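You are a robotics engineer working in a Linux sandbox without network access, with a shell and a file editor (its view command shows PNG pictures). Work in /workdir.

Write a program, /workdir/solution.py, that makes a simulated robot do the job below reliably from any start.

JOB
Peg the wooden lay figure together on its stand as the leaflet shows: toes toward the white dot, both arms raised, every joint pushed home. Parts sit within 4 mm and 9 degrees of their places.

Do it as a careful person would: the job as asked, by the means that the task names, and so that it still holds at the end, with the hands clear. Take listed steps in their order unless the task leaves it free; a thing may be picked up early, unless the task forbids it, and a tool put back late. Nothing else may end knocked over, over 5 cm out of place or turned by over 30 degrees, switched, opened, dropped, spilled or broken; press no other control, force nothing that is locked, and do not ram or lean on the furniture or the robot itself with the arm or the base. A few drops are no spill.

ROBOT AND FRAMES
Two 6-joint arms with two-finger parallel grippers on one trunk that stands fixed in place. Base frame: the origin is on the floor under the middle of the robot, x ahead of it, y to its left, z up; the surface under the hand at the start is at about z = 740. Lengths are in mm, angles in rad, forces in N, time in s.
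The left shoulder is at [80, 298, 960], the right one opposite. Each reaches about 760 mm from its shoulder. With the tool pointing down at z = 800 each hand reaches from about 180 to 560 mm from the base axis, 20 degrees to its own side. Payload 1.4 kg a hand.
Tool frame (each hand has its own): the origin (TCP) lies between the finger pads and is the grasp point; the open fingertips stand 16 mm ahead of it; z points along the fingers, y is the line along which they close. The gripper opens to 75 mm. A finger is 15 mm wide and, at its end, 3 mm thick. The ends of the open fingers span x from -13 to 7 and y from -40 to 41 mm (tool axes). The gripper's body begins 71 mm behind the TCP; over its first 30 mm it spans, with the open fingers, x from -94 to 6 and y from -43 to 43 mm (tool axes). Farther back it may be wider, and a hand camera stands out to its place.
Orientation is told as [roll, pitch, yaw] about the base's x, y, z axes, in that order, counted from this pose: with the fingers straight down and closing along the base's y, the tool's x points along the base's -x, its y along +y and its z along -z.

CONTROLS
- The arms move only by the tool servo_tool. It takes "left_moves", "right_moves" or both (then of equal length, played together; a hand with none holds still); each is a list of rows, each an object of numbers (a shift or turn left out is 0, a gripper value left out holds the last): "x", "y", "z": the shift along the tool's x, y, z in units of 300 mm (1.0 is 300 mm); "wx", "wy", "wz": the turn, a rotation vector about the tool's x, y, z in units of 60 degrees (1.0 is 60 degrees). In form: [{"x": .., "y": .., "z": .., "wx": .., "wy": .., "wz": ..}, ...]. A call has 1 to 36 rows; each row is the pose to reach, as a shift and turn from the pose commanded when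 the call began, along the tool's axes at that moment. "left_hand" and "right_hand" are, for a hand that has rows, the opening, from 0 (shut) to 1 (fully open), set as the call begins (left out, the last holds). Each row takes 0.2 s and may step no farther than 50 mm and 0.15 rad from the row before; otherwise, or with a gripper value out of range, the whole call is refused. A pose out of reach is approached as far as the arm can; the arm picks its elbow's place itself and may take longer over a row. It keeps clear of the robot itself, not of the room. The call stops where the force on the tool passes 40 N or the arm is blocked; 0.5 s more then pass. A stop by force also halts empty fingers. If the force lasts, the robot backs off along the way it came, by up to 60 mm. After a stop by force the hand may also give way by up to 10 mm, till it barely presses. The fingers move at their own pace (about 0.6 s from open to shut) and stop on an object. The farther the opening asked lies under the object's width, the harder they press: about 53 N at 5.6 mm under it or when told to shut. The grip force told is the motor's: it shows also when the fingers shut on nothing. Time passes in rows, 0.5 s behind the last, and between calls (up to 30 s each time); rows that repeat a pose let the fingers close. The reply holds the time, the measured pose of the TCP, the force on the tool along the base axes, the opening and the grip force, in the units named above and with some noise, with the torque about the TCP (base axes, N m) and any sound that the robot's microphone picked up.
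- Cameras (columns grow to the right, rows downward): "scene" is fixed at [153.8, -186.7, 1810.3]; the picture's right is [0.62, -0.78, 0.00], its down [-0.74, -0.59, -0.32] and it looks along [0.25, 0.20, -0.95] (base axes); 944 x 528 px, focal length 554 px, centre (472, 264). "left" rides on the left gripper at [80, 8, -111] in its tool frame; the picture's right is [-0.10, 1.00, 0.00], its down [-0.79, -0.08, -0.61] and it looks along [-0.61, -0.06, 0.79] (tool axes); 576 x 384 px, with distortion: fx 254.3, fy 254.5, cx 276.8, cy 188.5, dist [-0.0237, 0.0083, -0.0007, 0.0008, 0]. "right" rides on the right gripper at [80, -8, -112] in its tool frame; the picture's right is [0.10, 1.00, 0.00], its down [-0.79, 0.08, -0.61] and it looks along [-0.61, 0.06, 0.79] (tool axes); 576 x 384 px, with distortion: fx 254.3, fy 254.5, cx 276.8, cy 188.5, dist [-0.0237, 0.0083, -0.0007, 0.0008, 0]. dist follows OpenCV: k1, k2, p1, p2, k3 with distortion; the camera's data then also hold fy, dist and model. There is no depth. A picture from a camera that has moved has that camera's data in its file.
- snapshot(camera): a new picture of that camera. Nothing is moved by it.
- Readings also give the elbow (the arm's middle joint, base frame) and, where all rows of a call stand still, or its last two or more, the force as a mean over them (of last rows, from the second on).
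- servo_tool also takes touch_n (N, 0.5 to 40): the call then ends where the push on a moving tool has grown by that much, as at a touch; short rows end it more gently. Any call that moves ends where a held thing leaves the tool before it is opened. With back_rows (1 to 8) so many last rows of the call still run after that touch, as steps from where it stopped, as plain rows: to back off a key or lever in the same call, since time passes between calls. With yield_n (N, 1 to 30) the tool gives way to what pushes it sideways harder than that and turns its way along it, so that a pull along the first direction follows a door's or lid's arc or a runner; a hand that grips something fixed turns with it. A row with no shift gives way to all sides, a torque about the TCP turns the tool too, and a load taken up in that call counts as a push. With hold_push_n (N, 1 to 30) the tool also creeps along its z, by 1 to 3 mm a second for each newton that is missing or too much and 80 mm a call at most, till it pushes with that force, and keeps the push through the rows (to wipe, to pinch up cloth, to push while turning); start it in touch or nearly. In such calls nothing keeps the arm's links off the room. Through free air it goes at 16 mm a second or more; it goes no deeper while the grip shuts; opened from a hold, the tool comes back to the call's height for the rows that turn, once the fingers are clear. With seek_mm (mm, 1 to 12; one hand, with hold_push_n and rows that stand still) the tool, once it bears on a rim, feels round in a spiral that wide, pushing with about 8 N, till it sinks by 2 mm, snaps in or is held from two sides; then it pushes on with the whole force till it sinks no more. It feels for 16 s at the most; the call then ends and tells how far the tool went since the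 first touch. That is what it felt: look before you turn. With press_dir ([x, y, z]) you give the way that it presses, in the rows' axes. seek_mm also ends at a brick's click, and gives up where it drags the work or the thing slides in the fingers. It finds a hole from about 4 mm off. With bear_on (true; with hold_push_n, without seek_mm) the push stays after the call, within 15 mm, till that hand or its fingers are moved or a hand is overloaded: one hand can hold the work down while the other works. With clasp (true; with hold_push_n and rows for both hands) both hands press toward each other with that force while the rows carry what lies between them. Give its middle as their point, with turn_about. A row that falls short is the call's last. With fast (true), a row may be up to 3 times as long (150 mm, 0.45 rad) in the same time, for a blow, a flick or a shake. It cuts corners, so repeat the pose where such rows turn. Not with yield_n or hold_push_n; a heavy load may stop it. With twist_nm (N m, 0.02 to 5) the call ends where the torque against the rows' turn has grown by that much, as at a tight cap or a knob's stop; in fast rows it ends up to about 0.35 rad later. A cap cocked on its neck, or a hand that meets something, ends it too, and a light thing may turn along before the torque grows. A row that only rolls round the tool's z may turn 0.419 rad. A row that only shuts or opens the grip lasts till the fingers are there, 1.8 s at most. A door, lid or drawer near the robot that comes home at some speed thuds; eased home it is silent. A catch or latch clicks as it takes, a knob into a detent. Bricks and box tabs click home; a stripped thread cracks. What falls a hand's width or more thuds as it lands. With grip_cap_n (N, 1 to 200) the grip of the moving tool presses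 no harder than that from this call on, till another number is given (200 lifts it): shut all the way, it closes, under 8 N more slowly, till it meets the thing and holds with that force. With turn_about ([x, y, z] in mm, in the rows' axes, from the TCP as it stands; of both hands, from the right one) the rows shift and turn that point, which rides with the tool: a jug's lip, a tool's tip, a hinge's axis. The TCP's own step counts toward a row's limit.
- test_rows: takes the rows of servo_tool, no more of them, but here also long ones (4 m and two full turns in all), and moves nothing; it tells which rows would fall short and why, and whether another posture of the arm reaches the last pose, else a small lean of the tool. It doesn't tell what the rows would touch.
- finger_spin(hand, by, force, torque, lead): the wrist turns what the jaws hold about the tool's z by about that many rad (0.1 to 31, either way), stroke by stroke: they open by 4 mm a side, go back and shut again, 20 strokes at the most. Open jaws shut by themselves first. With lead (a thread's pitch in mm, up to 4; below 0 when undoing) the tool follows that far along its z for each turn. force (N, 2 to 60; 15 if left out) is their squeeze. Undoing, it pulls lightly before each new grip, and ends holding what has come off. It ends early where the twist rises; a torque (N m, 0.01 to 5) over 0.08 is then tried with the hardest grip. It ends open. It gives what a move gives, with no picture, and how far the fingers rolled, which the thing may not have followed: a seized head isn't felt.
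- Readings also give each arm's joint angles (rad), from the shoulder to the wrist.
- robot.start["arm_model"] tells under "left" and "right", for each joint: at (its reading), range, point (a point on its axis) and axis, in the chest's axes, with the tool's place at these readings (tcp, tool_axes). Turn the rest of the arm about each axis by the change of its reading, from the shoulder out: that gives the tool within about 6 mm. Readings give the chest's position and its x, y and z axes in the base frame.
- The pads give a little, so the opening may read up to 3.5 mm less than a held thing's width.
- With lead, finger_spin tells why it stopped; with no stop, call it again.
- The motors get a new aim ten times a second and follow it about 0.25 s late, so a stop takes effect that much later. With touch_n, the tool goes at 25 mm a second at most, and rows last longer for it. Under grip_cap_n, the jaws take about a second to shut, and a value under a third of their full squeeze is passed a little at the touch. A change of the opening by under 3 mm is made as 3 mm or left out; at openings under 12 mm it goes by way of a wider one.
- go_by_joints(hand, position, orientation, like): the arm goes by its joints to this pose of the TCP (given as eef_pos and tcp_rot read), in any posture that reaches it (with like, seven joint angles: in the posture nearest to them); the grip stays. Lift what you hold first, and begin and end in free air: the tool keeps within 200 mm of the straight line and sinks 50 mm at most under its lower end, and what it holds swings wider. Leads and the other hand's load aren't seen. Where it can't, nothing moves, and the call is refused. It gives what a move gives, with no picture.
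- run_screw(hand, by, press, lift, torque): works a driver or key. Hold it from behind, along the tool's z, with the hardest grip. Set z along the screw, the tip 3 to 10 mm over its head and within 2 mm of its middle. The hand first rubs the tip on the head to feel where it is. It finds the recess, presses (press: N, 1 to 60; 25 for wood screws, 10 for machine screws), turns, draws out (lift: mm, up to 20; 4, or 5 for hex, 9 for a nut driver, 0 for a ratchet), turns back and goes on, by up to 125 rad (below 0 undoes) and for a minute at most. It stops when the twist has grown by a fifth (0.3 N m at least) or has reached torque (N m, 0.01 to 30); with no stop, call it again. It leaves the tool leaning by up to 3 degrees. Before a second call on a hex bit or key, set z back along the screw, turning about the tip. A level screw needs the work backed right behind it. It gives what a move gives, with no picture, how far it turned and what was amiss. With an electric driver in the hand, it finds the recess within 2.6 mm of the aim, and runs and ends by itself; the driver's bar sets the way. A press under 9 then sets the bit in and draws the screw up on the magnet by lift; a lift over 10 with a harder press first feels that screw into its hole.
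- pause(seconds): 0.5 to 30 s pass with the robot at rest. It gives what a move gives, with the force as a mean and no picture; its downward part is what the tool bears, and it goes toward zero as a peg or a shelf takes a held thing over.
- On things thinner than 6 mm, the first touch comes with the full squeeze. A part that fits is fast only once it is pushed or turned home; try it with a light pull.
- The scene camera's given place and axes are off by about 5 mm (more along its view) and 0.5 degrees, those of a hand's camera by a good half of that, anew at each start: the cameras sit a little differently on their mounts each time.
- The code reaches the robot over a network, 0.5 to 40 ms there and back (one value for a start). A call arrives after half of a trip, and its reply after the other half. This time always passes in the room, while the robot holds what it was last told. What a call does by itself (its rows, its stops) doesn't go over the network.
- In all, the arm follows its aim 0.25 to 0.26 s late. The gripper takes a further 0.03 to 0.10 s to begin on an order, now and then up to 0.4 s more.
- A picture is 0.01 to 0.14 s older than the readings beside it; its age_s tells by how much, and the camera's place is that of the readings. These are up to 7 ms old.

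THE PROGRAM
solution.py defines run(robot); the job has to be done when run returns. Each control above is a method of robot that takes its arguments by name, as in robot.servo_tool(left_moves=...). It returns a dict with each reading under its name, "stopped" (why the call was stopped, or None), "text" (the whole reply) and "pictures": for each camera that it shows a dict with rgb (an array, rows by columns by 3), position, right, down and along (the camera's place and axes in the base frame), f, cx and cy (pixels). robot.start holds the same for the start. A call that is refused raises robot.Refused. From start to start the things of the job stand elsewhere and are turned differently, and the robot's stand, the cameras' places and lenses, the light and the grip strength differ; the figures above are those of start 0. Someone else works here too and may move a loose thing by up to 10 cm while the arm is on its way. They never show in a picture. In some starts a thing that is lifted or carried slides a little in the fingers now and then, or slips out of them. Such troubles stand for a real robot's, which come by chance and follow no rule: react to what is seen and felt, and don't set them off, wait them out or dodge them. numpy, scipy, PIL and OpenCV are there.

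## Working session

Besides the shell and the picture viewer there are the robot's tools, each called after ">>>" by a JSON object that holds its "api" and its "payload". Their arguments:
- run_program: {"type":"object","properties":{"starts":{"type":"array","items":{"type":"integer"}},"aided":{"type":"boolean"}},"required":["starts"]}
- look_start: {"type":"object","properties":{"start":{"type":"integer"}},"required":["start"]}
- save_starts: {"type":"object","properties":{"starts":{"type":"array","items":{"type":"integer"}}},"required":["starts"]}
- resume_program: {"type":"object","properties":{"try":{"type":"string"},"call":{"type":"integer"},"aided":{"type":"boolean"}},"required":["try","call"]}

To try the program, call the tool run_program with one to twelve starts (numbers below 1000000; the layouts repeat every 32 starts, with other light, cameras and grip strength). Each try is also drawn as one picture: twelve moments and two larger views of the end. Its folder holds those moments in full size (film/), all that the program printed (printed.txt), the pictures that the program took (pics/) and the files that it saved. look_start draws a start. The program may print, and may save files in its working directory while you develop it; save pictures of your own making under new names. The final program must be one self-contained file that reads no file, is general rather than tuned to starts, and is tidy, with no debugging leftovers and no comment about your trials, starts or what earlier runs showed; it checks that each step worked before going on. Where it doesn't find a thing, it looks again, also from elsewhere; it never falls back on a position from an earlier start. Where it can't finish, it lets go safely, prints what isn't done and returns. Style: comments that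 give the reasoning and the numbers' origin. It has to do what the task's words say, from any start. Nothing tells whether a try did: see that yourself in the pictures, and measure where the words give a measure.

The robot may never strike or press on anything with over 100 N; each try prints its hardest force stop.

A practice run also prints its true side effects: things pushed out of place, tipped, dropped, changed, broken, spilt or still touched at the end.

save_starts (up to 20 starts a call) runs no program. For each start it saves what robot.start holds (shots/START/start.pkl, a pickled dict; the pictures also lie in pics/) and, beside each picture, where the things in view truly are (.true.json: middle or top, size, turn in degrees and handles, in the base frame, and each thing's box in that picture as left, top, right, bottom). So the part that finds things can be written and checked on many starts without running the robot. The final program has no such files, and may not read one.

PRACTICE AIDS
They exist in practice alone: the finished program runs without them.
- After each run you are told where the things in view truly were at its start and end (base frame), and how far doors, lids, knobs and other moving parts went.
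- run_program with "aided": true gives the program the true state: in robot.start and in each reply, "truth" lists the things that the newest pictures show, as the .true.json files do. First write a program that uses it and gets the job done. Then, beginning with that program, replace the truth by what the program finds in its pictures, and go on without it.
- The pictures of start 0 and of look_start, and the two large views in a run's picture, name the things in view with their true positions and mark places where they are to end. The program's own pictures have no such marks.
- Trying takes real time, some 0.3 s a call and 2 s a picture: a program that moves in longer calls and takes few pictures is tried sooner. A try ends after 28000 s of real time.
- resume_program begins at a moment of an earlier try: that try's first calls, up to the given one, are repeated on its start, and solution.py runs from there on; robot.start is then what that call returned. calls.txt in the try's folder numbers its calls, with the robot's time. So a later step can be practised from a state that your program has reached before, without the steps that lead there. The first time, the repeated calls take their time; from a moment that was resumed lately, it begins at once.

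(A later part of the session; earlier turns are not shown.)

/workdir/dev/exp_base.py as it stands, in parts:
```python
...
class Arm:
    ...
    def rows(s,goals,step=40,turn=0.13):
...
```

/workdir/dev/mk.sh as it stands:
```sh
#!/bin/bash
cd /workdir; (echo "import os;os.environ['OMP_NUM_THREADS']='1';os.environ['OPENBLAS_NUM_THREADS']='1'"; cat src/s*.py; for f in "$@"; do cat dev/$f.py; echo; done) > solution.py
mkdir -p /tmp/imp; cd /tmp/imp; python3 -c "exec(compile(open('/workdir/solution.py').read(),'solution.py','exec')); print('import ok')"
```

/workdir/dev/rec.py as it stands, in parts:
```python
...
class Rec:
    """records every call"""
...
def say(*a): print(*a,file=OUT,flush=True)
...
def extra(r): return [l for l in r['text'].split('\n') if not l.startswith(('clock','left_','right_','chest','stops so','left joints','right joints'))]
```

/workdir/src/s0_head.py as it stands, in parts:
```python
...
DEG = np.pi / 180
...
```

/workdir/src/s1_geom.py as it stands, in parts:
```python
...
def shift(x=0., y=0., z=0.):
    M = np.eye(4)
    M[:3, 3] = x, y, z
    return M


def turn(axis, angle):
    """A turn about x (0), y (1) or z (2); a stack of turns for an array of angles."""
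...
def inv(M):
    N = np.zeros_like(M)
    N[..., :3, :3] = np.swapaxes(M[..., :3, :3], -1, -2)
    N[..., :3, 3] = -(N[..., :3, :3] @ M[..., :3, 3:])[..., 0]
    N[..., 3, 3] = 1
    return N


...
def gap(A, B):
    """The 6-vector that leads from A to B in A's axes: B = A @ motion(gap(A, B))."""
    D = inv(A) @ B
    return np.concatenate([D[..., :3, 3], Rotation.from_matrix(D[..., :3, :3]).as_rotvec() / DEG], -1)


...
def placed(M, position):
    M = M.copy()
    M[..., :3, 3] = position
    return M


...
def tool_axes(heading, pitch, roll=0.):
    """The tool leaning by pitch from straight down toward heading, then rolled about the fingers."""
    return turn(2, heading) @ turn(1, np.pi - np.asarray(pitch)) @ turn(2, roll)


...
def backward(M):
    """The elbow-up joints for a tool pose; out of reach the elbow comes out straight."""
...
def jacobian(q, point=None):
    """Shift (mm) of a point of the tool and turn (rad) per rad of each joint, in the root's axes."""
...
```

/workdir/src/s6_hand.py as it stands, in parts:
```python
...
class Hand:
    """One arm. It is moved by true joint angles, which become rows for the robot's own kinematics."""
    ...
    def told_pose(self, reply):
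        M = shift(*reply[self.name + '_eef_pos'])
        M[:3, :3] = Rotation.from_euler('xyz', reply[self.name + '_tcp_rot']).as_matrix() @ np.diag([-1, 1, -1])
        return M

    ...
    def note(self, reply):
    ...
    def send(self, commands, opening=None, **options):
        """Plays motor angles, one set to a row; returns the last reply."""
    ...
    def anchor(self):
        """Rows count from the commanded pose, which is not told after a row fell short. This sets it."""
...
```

View /workdir/start0/pics/000_scene.png

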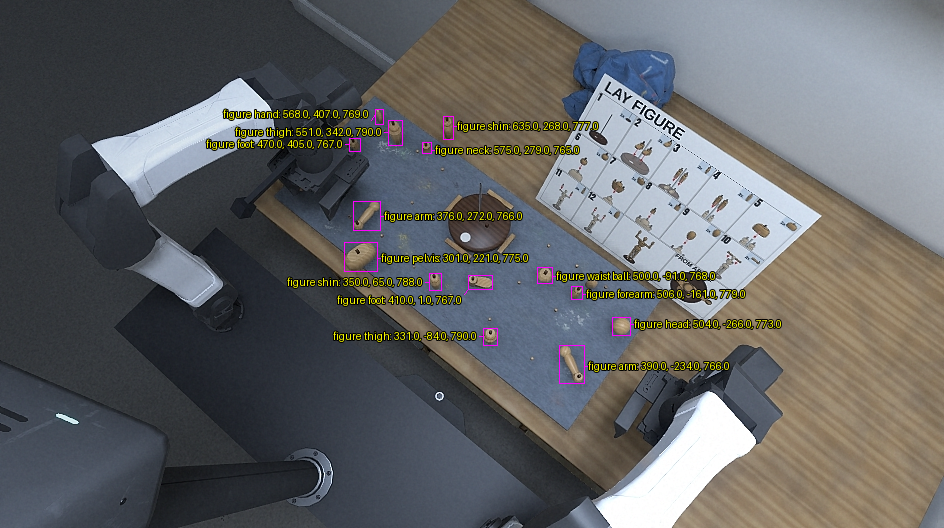

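```bash
cd /workdir; ls runs/010_start0 runs/010_start0/film; grep -E "STEP|truth|done|REGRASP|  F " runs/010_start0/out.txt | cut -c1-150 | head -70
```

```text
runs/010_start0:
00_done.jpg
00_hover.jpg
00_push12.jpg
00_push25.jpg
01_done.jpg
01_hover.jpg
01_push12.jpg
01_push25.jpg
02_done.jpg
02_hover.jpg
02_push12.jpg
02_push25.jpg
03_done.jpg
03_hover.jpg
03_push12.jpg
03_push25.jpg
04_done.jpg
04_hover.jpg
04_push12.jpg
04_push25.jpg
05_done.jpg
05_hover.jpg
05_push12.jpg
05_push25.jpg
06_done.jpg
06_hover.jpg
06_push12.jpg
06_push25.jpg
calls.txt
film
film.png
out.txt
pics
printed.txt
solution.py

runs/010_start0/film:
00_0s.png
01_22s.png
02_48s.png
03_72s.png
04_102s.png
05_127s.png
06_163s.png
07_202s.png
08_253s.png
09_282s.png
10_331s.png
11_369s.png
REGRASP foot left 6.661796752980174 [-110.   80.    0.]
STEP 0 foot right cost 5.7 variant 5 pitch 52 plan 2.1s call 59
  F 4 read [-2.22  3.42 11.52  0.9   1.05  1.16] F [1.2 0.3 6. ] 15.7 None []
  F 8 read [-1.29  3.95 11.57  0.6   0.69  0.96] F [1.3 1.4 7.9] 15.7 None []
  F 12 read [0.57 2.46 9.3  0.32 0.57 1.22] F [ 3.3  2.4 10.3] 15.7 None []
  F 16 read [ 2.82  0.76  5.76 -0.14  0.2   2.87] F [ 1.7  4.1 13.5] 15.5 None []
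  F 20 read [ 4.56 -0.75  3.6  -0.24  0.2   2.91] F [ 3.4  4.8 16.9] 15.5 None []
  F 25 read [ 7.49 -2.64  0.44 -0.38 -0.08  2.84] F [ 0.7  3.  20.7] 15.7 None []
  F 0 read [-1.77  5.35 14.31  1.43  1.66  3.67] F [-3.3 -2.6  1.8] 15.7 None []
  done [-0.19 -0.93 -0.53  0.65 -0.78  0.33] 0.2028985507246377
   truth [('foot', [-16.0, -19.0, 44.0], -100.0, 22)]
STEP 1 foot left cost 3.9 variant 5 pitch 52 plan 0.6s call 99
  F 4 read [ 1.73 -1.19  4.32 -0.63 -1.4   0.13] F [ 0.8 -0.1  4.2] 15.8 None []
  F 8 read [-0.14 -0.52  3.27 -0.75 -1.24  0.34] F [ 0.1 -1.1  5.8] 15.8 None []
  F 12 read [-1.14 -0.67  1.57 -0.65 -0.93  0.11] F [ 0.3 -1.2  8.5] 15.7 None []
  F 16 read [-1.38 -1.57 -2.7  -0.91 -0.69 -0.07] F [ 1.4 -3.9 13.6] 15.7 None []
  F 20 read [-1.62 -1.51 -3.24 -1.11 -0.75 -0.64] F [ 1.2 -1.4 20.3] 15.7 None []
  F 25 read [-2.23 -2.73 -5.08 -1.55 -0.64 -1.03] F [-2.7 -0.8 24.6] 15.7 None []
  F 0 read [ 1.33 -0.01  1.8  -0.4  -1.81 -1.03] F [ 4.9  0.1 -0.8] 15.7 None []
  done [-0.   -0.1   0.36 -0.05  0.51  0.31] 0.6216216216216216
   truth [('foot', [-16.0, -19.0, 44.0], -100.0, 22), ('foot', [-14.0, 19.0, 36.0], -90.0, 0)]
STEP 2 shin right cost 1.9 variant 0 pitch 60 plan 2.0s call 139
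  F 4 read [ 0.56  1.1   6.69 -0.05 -0.64 -0.84] F [2.2 2.3 1.9] 19.7 None []
  F 8 read [ 2.1   0.3   4.02 -0.34 -1.36 -2.22] F [3.9 4.1 4.2] 19.7 None []
  F 12 read [ 6.19 -4.63 -2.81 -2.25 -2.35 -3.18] F [3.6 3.7 7.3] 19.7 None []
  F 16 read [ 6.82 -6.09 -5.65 -1.87 -1.67 -2.8 ] F [ 1.9  2.9 13.5] 19.6 None []
  F 20 read [ 7.68 -7.97 -8.15 -2.28 -1.34 -2.98] F [ 2.9  4.9 15.4] 19.6 None []
  F 25 read [  8.31  -8.77 -10.47  -2.62  -1.4   -3.11] F [ 1.6  3.  23. ] 19.6 None []
  F 0 read [ 4.45  0.74  5.45 -0.42  0.64 -2.06] F [-3.3 -2.8 -0.3] 19.6 None []
  done [ 1.67  0.95 -1.34 -0.44  0.76 -0.74] 0.7901234567901234
   truth [('shin', [0.0, -19.0, 78.0], -65.0, 0)]
STEP 3 shin left cost 2.5 variant 1 pitch 52 plan 0.4s call 179
  F 4 read [-0.87 -0.68  0.46 -0.15  0.57  0.34] F [-1.9 -0.5  1.4] 19.7 None []
  F 8 read [-2.02 -0.24 -1.27 -0.02  1.42  0.68] F [ 0.6 -2.2  5. ] 19.7 None []
  F 12 read [-2.63 -1.4  -3.97 -0.37  1.23  0.92] F [-1.8 -2.1 11.6] 19.7 None []
  F 16 read [-3.45 -2.1  -4.96 -0.58  1.15  0.53] F [-1.8 -1.5 13.8] 19.7 None []
  F 20 read [-4.24 -2.47 -6.41 -0.91  1.01 -0.52] F [-1.5 -1.9 18.7] 19.7 None []
  F 25 read [-5.5  -3.51 -8.24 -1.34  1.2  -0.88] F [-1.2 -0.9 22.6] 19.7 None []
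  F 0 read [-0.97  0.41 -1.13 -0.09 -0.3  -1.24] F [ 4.  -0.6  1.1] 19.7 None []
  done [ 1.38 -0.27 -0.28 -0.24  0.18 -0.1 ] 0.855072463768116
   truth [('shin', [0.0, 19.0, 78.0], -90.0, 0), ('shin', [0.0, -19.0, 78.0], -65.0, 0)]
STEP 4 thigh right cost 1.4 variant 0 pitch 45 plan 0.5s call 221
  F 4 read [-1.38  0.91 -1.71 -0.29  0.06 -0.14] F [2.5 1.1 5.8] 24.8 None []
  F 8 read [-2.76  1.   -3.65 -0.16  0.6  -0.39] F [-1.3 -0.4  7.2] 24.8 None []
  F 12 read [-4.07  2.04 -5.12  0.24  1.27 -0.36] F [-1.5  0.5 10.2] 24.8 None []
  F 16 read [-6.36  2.41 -7.    0.47  1.5  -0.52] F [-1.7 -0.2 13.3] 24.8 None []
  F 20 read [-8.37  3.61 -9.21 -0.04  1.7  -0.66] F [ 0.6  0.6 18.5] 24.8 None []
  F 25 read [-10.39   4.98 -12.47  -0.14   2.02  -0.72] F [-1.1  0.5 23.9] 24.8 None []
  F 0 read [-1.78 -0.74  0.7  -1.39  0.18 -0.34] F [-3.5 -1.4 -0.6] 24.6 None []
  done [-0.02  0.15  0.34 -0.32 -0.6   0.7 ] 0.9438202247191011
   truth [('thigh', [-1.0, -20.0, 142.0], 79.0, 0)]
STEP 5 thigh left cost 0.6 variant 0 pitch 22 plan 0.1s call 261
  F 4 read [-1.21 -1.35  0.41 -0.27  0.51  0.05] F [ 2.6 -1.6  2.7] 24.6 None []
  F 8 read [-1.37 -0.77 -0.46 -0.69  0.72  0.1 ] F [-3.1  0.9  3.2] 24.6 None []
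  F 12 read [-1.57 -1.01 -2.09 -0.75  0.84  0.04] F [-3.9  0.6  8.6] 24.6 None []
  F 16 read [-2.93 -1.67 -3.17 -0.63  1.06  0.13] F [ 1.8 -0.3 15.8] 24.6 None []
  F 20 read [-3.74 -2.42 -3.88 -0.91  1.12  0.15] F [ 1.  -0.7 19.2] 24.6 None []
  F 25 read [-5.19 -3.44 -5.31 -1.18  1.24  0.16] F [-0.4  0.2 21.1] 24.6 None []
  F 0 read [ 0.04  3.9   4.08 -0.36  0.61 -0.  ] F [-4.1  1.2 -1.1] 24.6 None []
  done [ 0.49 -0.12  0.94 -0.09  0.65 -0.52] 0.8524590163934426
   truth [('thigh', [0.0, 19.0, 142.0], -81.0, 0), ('thigh', [-1.0, -20.0, 142.0], 79.0, 0)]
STEP 6 pelvis left cost 2.8 variant 1 pitch -22 plan 0.4s call 303
  F 4 read [ 0.57 -0.47 18.48 -0.3  -0.58  0.1 ] F [-3.8  0.9  2.7] 35.1 None []
  F 8 read [-0.   -0.75 17.53 -0.61 -0.33  0.1 ] F [-4.   1.1  5.5] 35.1 None []
  F 12 read [-1.37 -0.75 15.57 -0.81 -0.23  0.24] F [ 0.2  0.6 12.7] 35.1 None []
  F 16 read [-2.51 -0.92 14.83 -0.64 -0.13  0.31] F [ 1.4  1.  18.3] 35.1 None []
  F 20 read [-3.17 -0.92 14.34 -0.78 -0.02  0.37] F [-3.   1.6 19. ] 35.1 None []
  F 25 read [-3.81 -2.68 11.67 -1.2   0.14  0.41] F [-2.7 -0.1 22.7] 35.1 None []
  F 0 read [-0.09 -0.23 18.95 -0.1  -1.02  0.18] F [3.6 0.3 4.4] 35.1 None []
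  done [-0.8   0.56 -3.45 -0.46 -0.88 -0.34] 0.2823529411764706
```

```bash
cd /workdir; cat > /tmp/a.py <<'E'
import cv2,numpy as np
ims=[cv2.imread('/workdir/runs/010_start0/%s.jpg'%n) for n in ['03_done','04_done','05_done','06_done']]
ims=[cv2.resize(i,None,fx=.7,fy=.7,interpolation=cv2.INTER_AREA) for i in ims]
cv2.imwrite('/workdir/v/a.png',np.vstack([np.hstack(ims[:2]),np.hstack(ims[2:])]))
E
rm -f v/a.png; python3 /tmp/a.py
```

```text
(no output)
```

View /workdir/v/a.png

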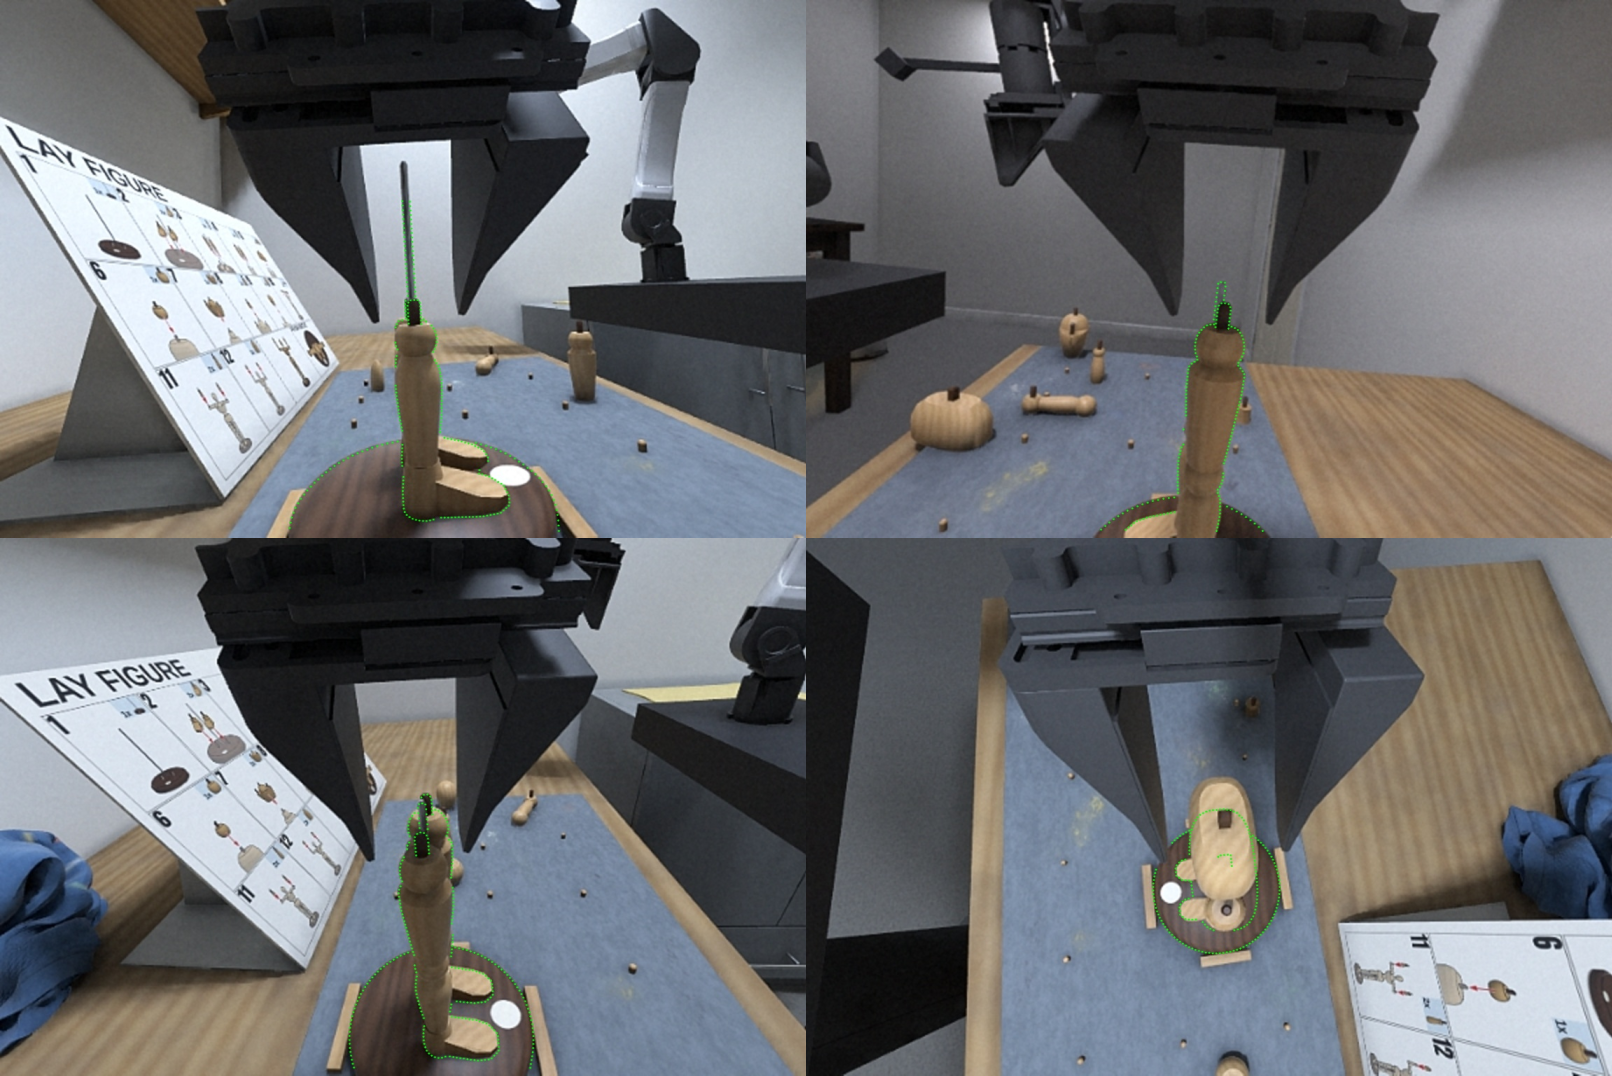

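```bash
cd /workdir; cat > dev/e7.py <<'E'
def run(robot):
    robot=Rec(robot);h=Hand(robot,'left')
    q=backward(inv(h.base)@placed(tool_axes(-.4,.8),(470,150,1020)))
    h.note(h.send([q,q]));data=[]
    def go(tag,rows):
        r=h.send(rows);h.note(r);told=h.told_pose(r);qq=backward(inv(h.base)@told)
        data.append((tag,rows[-1].copy(),qq,h.reading[:6].copy(),h.force,r['clock']))
    s=np.array([1,1,-1,1,-1,1.])*DEG
    for k in range(3): go('null',[q])
    q=q+s*1.5;go('big',[q])
    for k in range(3): go('null',[q])
    for k in range(10): q=q+s*.1;go('+.1',[q])
    for k in range(5): q=q+s*.3;go('+.3',[q])
    for k in range(2): go('null',[q])
    for k in range(16): q=q-s*.1;go('-.1',[q])
    for k in range(5): q=q-s*.3;go('-.3 r2',[q,q,q])
    for k in range(5): q0=q;q=q-s*.3;go('-.3 slow',list(np.linspace(q0,q,5)[1:]))
    for k in range(4):
        go('back',[q+s*2,q+s*2]);go('in',[q+s*.6,q,q])
    for k in range(4):
        go('loop',[q+s*2,q+s*2,q+s*.6,q+s*.2,q])
    h.anchor();say('anchor',h.astray,extra(robot.last),gap(h.command,h.told_pose(robot.last)));go('null',[q]);go('big',[q+s*2])
    for t,c,a,b,f,cl in data: say('%-9s'%t,(c-a)/DEG,(a-b)/DEG,f,cl)
E
dev/mk.sh rec e7
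```

```text
import ok
```

>>> {"api": "run_program", "payload": {"starts": [0], "aided": true}}

```text
start 0: the program ran to its end; ended at 62 s after 66 calls; force stops 0; side effects: none; picture: runs/011_start0/film.png
truly, at the start (base frame, mm): figure foot middle [470.0, 405.0, 767.0], turned -90.0 degrees; figure foot middle [410.0, 1.0, 767.0], turned 33.0 degrees; figure shin middle [635.0, 268.0, 777.0], turned 5.0 degrees; figure shin middle [350.0, 65.0, 788.0], turned -87.0 degrees; figure thigh middle [551.0, 342.0, 790.0], turned -38.0 degrees; figure thigh middle [331.0, -84.0, 790.0], turned 55.0 degrees; figure pelvis middle [301.0, 221.0, 775.0], turned 165.0 degrees; figure waist ball middle [500.0, -91.0, 768.0], turned -3.0 degrees; figure torso middle [339.0, 443.0, 786.0], turned -79.0 degrees; figure neck middle [575.0, 279.0, 765.0], turned -2.0 degrees; figure head middle [504.0, -266.0, 773.0], turned 149.0 degrees; figure arm middle [376.0, 272.0, 766.0], turned -177.0 degrees; figure arm middle [390.0, -234.0, 766.0], turned -118.0 degrees; figure forearm middle [396.0, 351.0, 779.0], turned -102.0 degrees; figure forearm middle [506.0, -161.0, 779.0], turned -2.0 degrees; figure hand middle [568.0, 407.0, 769.0], turned 62.0 degrees
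truly, at the end (base frame, mm): figure foot middle [470.0, 405.0, 767.0], turned -90.0 degrees; figure foot middle [410.0, 1.0, 767.0], turned 33.0 degrees; figure shin middle [635.0, 268.0, 777.0], turned 5.0 degrees; figure shin middle [350.0, 65.0, 788.0], turned -87.0 degrees; figure thigh middle [551.0, 342.0, 790.0], turned -38.0 degrees; figure thigh middle [331.0, -84.0, 790.0], turned 55.0 degrees; figure pelvis middle [301.0, 221.0, 775.0], turned 165.0 degrees; figure waist ball middle [500.0, -91.0, 768.0], turned -3.0 degrees; figure torso middle [339.0, 443.0, 786.0], turned -79.0 degrees; figure neck middle [575.0, 279.0, 765.0], turned -2.0 degrees; figure head middle [504.0, -266.0, 773.0], turned 149.0 degrees; figure arm middle [376.0, 272.0, 766.0], turned -177.0 degrees; figure arm middle [390.0, -234.0, 766.0], turned -118.0 degrees; figure forearm middle [396.0, 351.0, 779.0], turned -102.0 degrees; figure forearm middle [506.0, -161.0, 779.0], turned -2.0 degrees; figure hand middle [542.0, -174.0, 769.0], turned -57.0 degrees
```

```bash
cd /workdir; sed -E 's/\] \[[^]]*\] \[/] [/' runs/011_start0/out.txt
```

```text
anchor False [] [ 3.57  1.73  0.81 -0.62  0.85  0.47]
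null      [-0.03  0.14  0.1  -0.69  0.34  0.52] [ 2.5 -0.6  1.3] 2.9
null      [-0.03  0.14  0.07 -0.66  0.34  0.52] [ 1.5 -0.5  1.8] 3.7
null      [-0.03  0.16  0.05 -0.66  0.34  0.53] [ 1.1 -0.8  1.3] 4.4
big       [ 0.03  0.14 -0.02  0.57 -0.56  0.87] [-2.6  0.4 -2.1] 5.2
null      [ 0.04  0.21 -0.12  0.55 -0.41  0.79] [-2.7  1.1 -2. ] 5.9
null      [ 0.04  0.21 -0.09  0.53 -0.41  0.79] [-2.1  0.3 -1.5] 6.7
null      [ 0.03  0.19 -0.07  0.53 -0.41  0.79] [-3.4 -0.2 -0.8] 7.4
+.1       [-0.06  0.31 -0.2   0.63 -0.54  0.75] [-2.7  1.2 -2.3] 8.1
+.1       [ 0.14  0.34 -0.19  0.61 -0.28  0.79] [-2.2  0.6 -1.2] 8.9
+.1       [-0.02  0.31 -0.29  0.73 -0.47  0.62] [-2.8  0.7 -1.5] 9.6
+.1       [-0.11  0.03  0.19  0.51 -0.61  0.66] [-3.4  1.2 -1.4] 10.4
+.1       [ 0.08  0.22 -0.1   0.69 -0.41  0.66] [-0.9  0.3  1.4] 11.1
+.1       [ 0.01  0.32 -0.35  0.83 -0.44  0.63] [-0.5 -0.1 -0.2] 11.9
+.1       [ 0.03  0.14 -0.07  0.59 -0.58  0.66] [-2.6  0.5 -1.8] 12.6
+.1       [ 0.08  0.38 -0.34  0.81 -0.5   0.6 ] [ 0.  -0.1 -0.2] 13.4
+.1       [-0.02  0.39 -0.37  0.81 -0.72  0.51] [-0.6 -1.   1.2] 14.1
+.1       [ 0.04  0.39 -0.47  0.93 -0.56  0.45] [-2.5  0.8 -0.8] 15.1
+.3       [ 0.16  0.1  -0.11  0.68 -0.35  0.66] [-3.   0.4 -1.7] 15.8
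+.3       [-0.06  0.28 -0.43  1.05 -0.6   0.58] [-3.1  0.4 -1.1] 16.6
+.3       [ 0.05  0.24 -0.24  0.87 -0.58  0.42] [-3.8  0.9 -1.3] 17.4
+.3       [ 0.04 -0.1   0.22  0.51 -0.5   0.64] [-2.9  1.3 -1.4] 18.1
+.3       [-0.06  0.27 -0.47  0.79 -0.81  0.36] [-1.2  0.1 -0.4] 19.0
null      [ 0.01  0.25 -0.42  0.78 -0.57  0.37] [-1.   0.9 -0.8] 19.7
null      [ 0.01  0.25 -0.42  0.78 -0.57  0.37] [-1.3  1.8 -1. ] 20.4
-.1       [ 0.09  0.05 -0.13  0.59 -0.31  0.32] [-3.2  1.1 -2. ] 21.2
-.1       [ 0.03 -0.04 -0.02  0.47 -0.19  0.25] [-1.6  0.9 -0.5] 21.9
-.1       [ 0.05 -0.08  0.09  0.41 -0.05  0.2 ] [-1.3  0.3 -0.9] 22.7
-.1       [-0.11 -0.17 -0.18  0.32 -0.17 -0.02] [ 1.1 -0.6 -0.1] 23.4
-.1       [-0.04 -0.25  0.01  0.11  0.01 -0.03] [ 0.4 -0.4  0.5] 24.2
-.1       [-0.1  -0.25  0.08  0.05 -0.01 -0.17] [1.6 0.3 0.6] 24.9
-.1       [ 0.05 -0.14 -0.07  0.16  0.28 -0.16] [ 2.9 -0.1  0.6] 25.7
-.1       [ 0.06 -0.2  -0.04 -0.19  0.25 -0.33] [ 2.9 -0.2  0.8] 26.4
-.1       [ 0.13 -0.17 -0.11 -0.09  0.37 -0.38] [ 2.3 -1.   0.2] 27.2
-.1       [ 0.05 -0.05 -0.14 -0.27  0.49 -0.46] [1.8 0.2 0.3] 27.9
-.1       [-0.04 -0.13 -0.02 -0.4   0.26 -0.46] [-0.1  0.5 -0.9] 28.7
-.1       [-0.1  -0.25  0.12 -0.52  0.43 -0.49] [-0.1  1.  -1. ] 29.4
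-.1       [ 0.02 -0.25  0.15 -0.61  0.44 -0.55] [ 3.2 -0.3  1.1] 30.1
-.1       [-0.07 -0.16  0.03 -0.57  0.23 -0.33] [ 3.1 -0.1  0.9] 31.0
-.1       [-0.01 -0.25  0.08 -0.62  0.29 -0.48] [ 2.3 -0.5 -0.4] 31.8
-.1       [-0.1  -0.03 -0.36 -0.18  0.28 -0.5 ] [ 2.3 -1.7  1.5] 32.5
-.3 r2    [-0.04 -0.06 -0.09 -0.43  0.43 -0.17] [ 3.  -0.9  1.5] 33.6
-.3 r2    [-0.06  0.19 -0.51 -0.07  0.45 -0.44] [2.4 0.  1.4] 34.8
-.3 r2    [-0.19 -0.16 -0.14 -0.4   0.07 -0.61] [ 1.2 -0.2  0.3] 35.9
-.3 r2    [ 0.02  0.04 -0.32 -0.34  0.36 -0.43] [ 1.6 -0.9  1.1] 37.1
-.3 r2    [ 0.02 -0.23 -0.01 -0.6   0.54 -0.14] [1.2 0.6 0.1] 38.2
-.3 slow  [ 0.02 -0.06 -0.2  -0.38  0.49 -0.44] [ 2.6 -1.3  0.6] 39.6
-.3 slow  [-0.11 -0.13 -0.05 -0.51  0.49 -0.32] [ 2.7 -1.2  1.2] 40.9
-.3 slow  [ 0.03  0.02 -0.23 -0.39  0.61 -0.41] [ 2.8 -0.7  1. ] 42.3
-.3 slow  [-0.1  -0.08 -0.04 -0.53  0.22 -0.3 ] [ 2.7 -1.1  1.3] 43.6
-.3 slow  [ 0.14 -0.23  0.14 -0.75  0.53 -0.29] [ 3.4 -0.2  0.4] 45.0
back      [-0.01  0.18 -0.19  0.66 -0.62  0.74] [-2.9  0.6 -1.8] 45.9
in        [-0.05 -0.01 -0.29 -0.43  0.2  -0.5 ] [ 2.7 -0.7  1.6] 47.1
back      [ 0.02  0.69 -0.85  1.08 -0.71  0.85] [-3.4  0.1 -1.9] 48.0
in        [ 0.04 -0.25  0.21 -0.97  0.5  -0.45] [ 1.4 -0.5 -1.4] 49.1
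back      [ 0.11  0.31 -0.47  0.86 -0.55  0.7 ] [-0.7 -0.1 -0.7] 50.1
in        [ 0.11 -0.09 -0.08 -0.66  0.6  -0.4 ] [ 3.7 -0.4  1.8] 51.2
back      [ 0.04  0.34 -0.35  0.59 -0.63  0.61] [-3.4  1.  -2. ] 52.2
in        [ 0.   -0.17  0.17 -0.94  0.56 -0.39] [ 3.4 -1.3  1.9] 53.3
loop      [ 0.05 -0.16  0.12 -0.79  0.44 -0.44] [ 2.4 -0.3  0.5] 54.9
loop      [-0.03 -0.15  0.19 -0.88  0.46 -0.53] [ 3.3 -1.1  1.2] 56.4
loop      [-0.01 -0.04 -0.1  -0.57  0.58 -0.51] [ 3.6 -0.6  1.7] 58.0
loop      [ 0.05 -0.21 -0.06 -0.56  0.69 -0.48] [ 1.1  0.2 -0.4] 59.5
null      [ 0.08 -0.23  0.03 -0.62  0.71 -0.45] [ 0.4  1.3 -0.4] 61.0
big       [ 0.05  0.12  0.1   0.71 -0.59  0.79] [-2.4  0.8 -1.8] 61.7
```

```bash
cd /workdir; sed -n 2,24p runs/011_start0/out.txt | cut -c1-100; cat > /tmp/a.py <<'E'
exec(open('/workdir/dev/lib.py').read())
import re
rows=[l for l in open('/workdir/runs/011_start0/out.txt')][1:]
base=shift(80-20*0,300,960)
q=backward(inv(shift(60,300,960))@placed(tool_axes(-.4,.8),(470,150,1020)))
J=jacobian(q)
for l in rows:
    e=np.array(re.findall(r'\[([^\]]*)\]',l)[0].split(),float)*DEG
    d=J@e;d[:3]=turn(2,-q[0])[:3,:3]@d[:3];d[3:]=turn(2,-q[0])[:3,:3]@d[3:]/DEG
    print(l[:9],d)
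E
python3 /tmp/a.py | sed -n 4,62p; head -5 runs/011_start0/calls.txt | cut -c1-400
```

```text
null      [-0.03  0.14  0.1  -0.69  0.34  0.52] [-0.02  0.   -0.04  0.08 -0.01 -0.03] [ 2.5 -0.6  1.
null      [-0.03  0.14  0.07 -0.66  0.34  0.52] [-0.02  0.   -0.03  0.07 -0.01 -0.03] [ 1.5 -0.5  1.
null      [-0.03  0.16  0.05 -0.66  0.34  0.53] [-0.02 -0.01 -0.02  0.07 -0.01 -0.03] [ 1.1 -0.8  1.
big       [ 0.03  0.14 -0.02  0.57 -0.56  0.87] [-0.02  0.01 -0.05  0.    0.01  0.  ] [-2.6  0.4 -2.
null      [ 0.04  0.21 -0.12  0.55 -0.41  0.79] [-0.02 -0.03  0.   -0.05 -0.01 -0.02] [-2.7  1.1 -2.
null      [ 0.04  0.21 -0.09  0.53 -0.41  0.79] [-0.02 -0.03  0.05 -0.04 -0.01 -0.02] [-2.1  0.3 -1.
null      [ 0.03  0.19 -0.07  0.53 -0.41  0.79] [-0.02 -0.02  0.04 -0.03 -0.01 -0.01] [-3.4 -0.2 -0.
+.1       [-0.06  0.31 -0.2   0.63 -0.54  0.75] [-0.   -0.03  0.05 -0.04  0.   -0.  ] [-2.7  1.2 -2.
+.1       [ 0.14  0.34 -0.19  0.61 -0.28  0.79] [ 0.    0.01 -0.    0.03 -0.03 -0.  ] [-2.2  0.6 -1.
+.1       [-0.02  0.31 -0.29  0.73 -0.47  0.62] [ 0.02  0.02 -0.    0.02  0.01  0.02] [-2.8  0.7 -1.
+.1       [-0.11  0.03  0.19  0.51 -0.61  0.66] [ 0.03  0.01 -0.09  0.06  0.03 -0.01] [-3.4  1.2 -1.
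+.1       [ 0.08  0.22 -0.1   0.69 -0.41  0.66] [-0.02  0.02  0.   -0.01 -0.04  0.02] [-0.9  0.3  1.
+.1       [ 0.01  0.32 -0.35  0.83 -0.44  0.63] [-0.05 -0.04  0.02 -0.03 -0.07 -0.04] [-0.5 -0.1 -0.
+.1       [ 0.03  0.14 -0.07  0.59 -0.58  0.66] [-0.01  0.01 -0.    0.03 -0.05  0.  ] [-2.6  0.5 -1.
+.1       [ 0.08  0.38 -0.34  0.81 -0.5   0.6 ] [ 0.02 -0.05  0.08 -0.09  0.03 -0.01] [ 0.  -0.1 -0.
+.1       [-0.02  0.39 -0.37  0.81 -0.72  0.51] [ 0.03 -0.01  0.05 -0.04  0.09  0.03] [-0.6 -1.   1.
+.1       [ 0.04  0.39 -0.47  0.93 -0.56  0.45] [-0.01 -0.02  0.05 -0.05 -0.01 -0.  ] [-2.5  0.8 -0.
+.3       [ 0.16  0.1  -0.11  0.68 -0.35  0.66] [ 0.03  0.02 -0.05  0.02 -0.01  0.01] [-3.   0.4 -1.
+.3       [-0.06  0.28 -0.43  1.05 -0.6   0.58] [-0.   -0.    0.02 -0.01  0.02  0.  ] [-3.1  0.4 -1.
+.3       [ 0.05  0.24 -0.24  0.87 -0.58  0.42] [-0.02 -0.04  0.03  0.    0.01 -0.02] [-3.8  0.9 -1.
+.3       [ 0.04 -0.1   0.22  0.51 -0.5   0.64] [-0.01 -0.03 -0.    0.01 -0.04 -0.04] [-2.9  1.3 -1.
+.3       [-0.06  0.27 -0.47  0.79 -0.81  0.36] [-0.01 -0.01  0.05 -0.    0.02  0.05] [-1.2  0.1 -0.
null      [ 0.01  0.25 -0.42  0.78 -0.57  0.37] [0.01 0.   0.02 0.   0.02 0.01] [-1.   0.9 -0.8] 19.
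big       [-1.68  2.52 -2.33  1.01  0.65 -0.17]
null      [-1.2   2.1  -2.09  0.85  0.6  -0.22]
null      [-1.23  2.1  -2.24  0.85  0.61 -0.22]
null      [-1.33  2.02 -2.24  0.85  0.61 -0.23]
+.1       [-1.09  1.68 -2.47  0.91  0.71 -0.2 ]
+.1       [-1.02  2.48 -2.69  0.76  0.72 -0.21]
+.1       [-1.12  1.69 -2.1   0.77  0.72 -0.12]
+.1       [-2.35  1.44 -2.82  0.9   0.7  -0.13]
+.1       [-1.75  2.3  -2.64  0.76  0.78 -0.09]
+.1       [-1.25  1.84 -2.    0.76  0.77 -0.11]
+.1       [-1.58  2.42 -2.03  0.88  0.63 -0.01]
+.1       [-1.14  2.52 -2.46  0.78  0.82  0.02]
+.1       [-1.02  2.33 -2.34  0.87  0.81  0.14]
+.1       [-1.09  2.27 -1.94  0.71  0.83  0.13]
+.3       [-1.8   2.74 -1.67  0.72  0.64 -0.05]
+.3       [-1.77  1.73 -1.71  0.83  0.87 -0.03]
+.3       [-1.86  2.39 -2.28  0.71  0.85  0.17]
+.3       [-2.59  2.25 -2.08  0.81  0.6  -0.05]
+.3       [-0.73  2.17 -0.74  0.82  0.57  0.27]
null      [-0.9   2.01 -0.9   0.66  0.59  0.16]
null      [-0.9   2.01 -0.9   0.66  0.59  0.16]
-.1       [-1.49  1.83 -0.95  0.45  0.5   0.09]
-.1       [-1.58  0.97 -0.75  0.31  0.4  -0.01]
-.1       [-1.81  0.68 -1.05  0.18  0.41 -0.05]
-.1       [-0.65 -0.36  1.67  0.1  -0.03  0.03]
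-.1       [-0.69 -0.36  1.48 -0.03 -0.13 -0.03]
-.1       [-0.74 -0.86  1.14 -0.11 -0.11  0.03]
-.1       [-0.48 -0.55  1.12 -0.31 -0.04 -0.04]
-.1       [ 0.57 -0.52  2.21 -0.41 -0.42  0.11]
-.1       [ 0.49 -0.37  2.24 -0.53 -0.35  0.13]
-.1       [ 1.33 -1.39  2.03 -0.67 -0.44  0.02]
-.1       [ 1.28 -1.41  2.09 -0.51 -0.53  0.09]
-.1       [ 1.06 -2.38  2.31 -0.65 -0.63 -0.07]
-.1       [ 1.27 -1.55  2.32 -0.7  -0.69  0.09]
-.1       [ 1.67 -1.45  2.38 -0.4  -0.69 -0.  ]
-.1       [ 1.56 -1.29  2.82 -0.55 -0.77  0.12]
-.1       [ 1.82 -1.96  3.16 -0.55 -0.55  0.05]
-.3 r2    [ 1.71 -1.68  2.15 -0.42 -0.57 -0.23]
-.3 r2    [ 2.19 -2.1   2.33 -0.63 -0.37 -0.08]
-.3 r2    [ 1.67 -2.12  3.12 -0.49 -0.67  0.18]
-.3 r2    [ 2.31 -1.22  2.77 -0.56 -0.6   0.06]
-.3 r2    [ 1.84 -1.52  3.26 -0.48 -0.83 -0.27]
-.3 slow  [ 1.91 -1.61  2.78 -0.66 -0.62 -0.02]
-.3 slow  [ 1.75 -2.5   2.58 -0.57 -0.68 -0.24]
-.3 slow  [ 2.13 -1.86  2.44 -0.72 -0.58 -0.12]
-.3 slow  [ 1.86 -1.63  2.18 -0.37 -0.64 -0.05]
-.3 slow  [ 1.83 -0.69  2.6  -0.58 -0.83 -0.04]
back      [-1.35  2.29 -1.67  0.96  0.62 -0.08]
in        [ 2.47 -1.34  3.14 -0.5  -0.71  0.16]
back      [ 0.07  2.86 -1.89  1.1   0.88 -0.06]
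in        [ 2.31 -1.49  2.8  -0.67 -0.99 -0.  ]
back      [-0.92  2.97 -1.18  0.88  0.67  0.02]
in        [ 2.43 -1.21  2.87 -0.7  -0.81 -0.04]
back      [-0.38  2.6  -1.57  0.88  0.55  0.07]
in        [ 2.43 -1.92  2.43 -0.67 -0.92 -0.13]
loop      [ 2.11 -1.23  2.32 -0.62 -0.81  0.04]
loop      [ 2.17 -1.97  1.99 -0.7  -0.82  0.01]
loop      [ 2.23 -2.15  2.42 -0.77 -0.69 -0.07]
loop      [ 1.87 -1.99  3.37 -0.82 -0.81 -0.11]
1 2.2 s servo_tool
2 2.9 s servo_tool
3 3.7 s servo_tool
4 4.4 s servo_tool
5 5.2 s servo_tool
```

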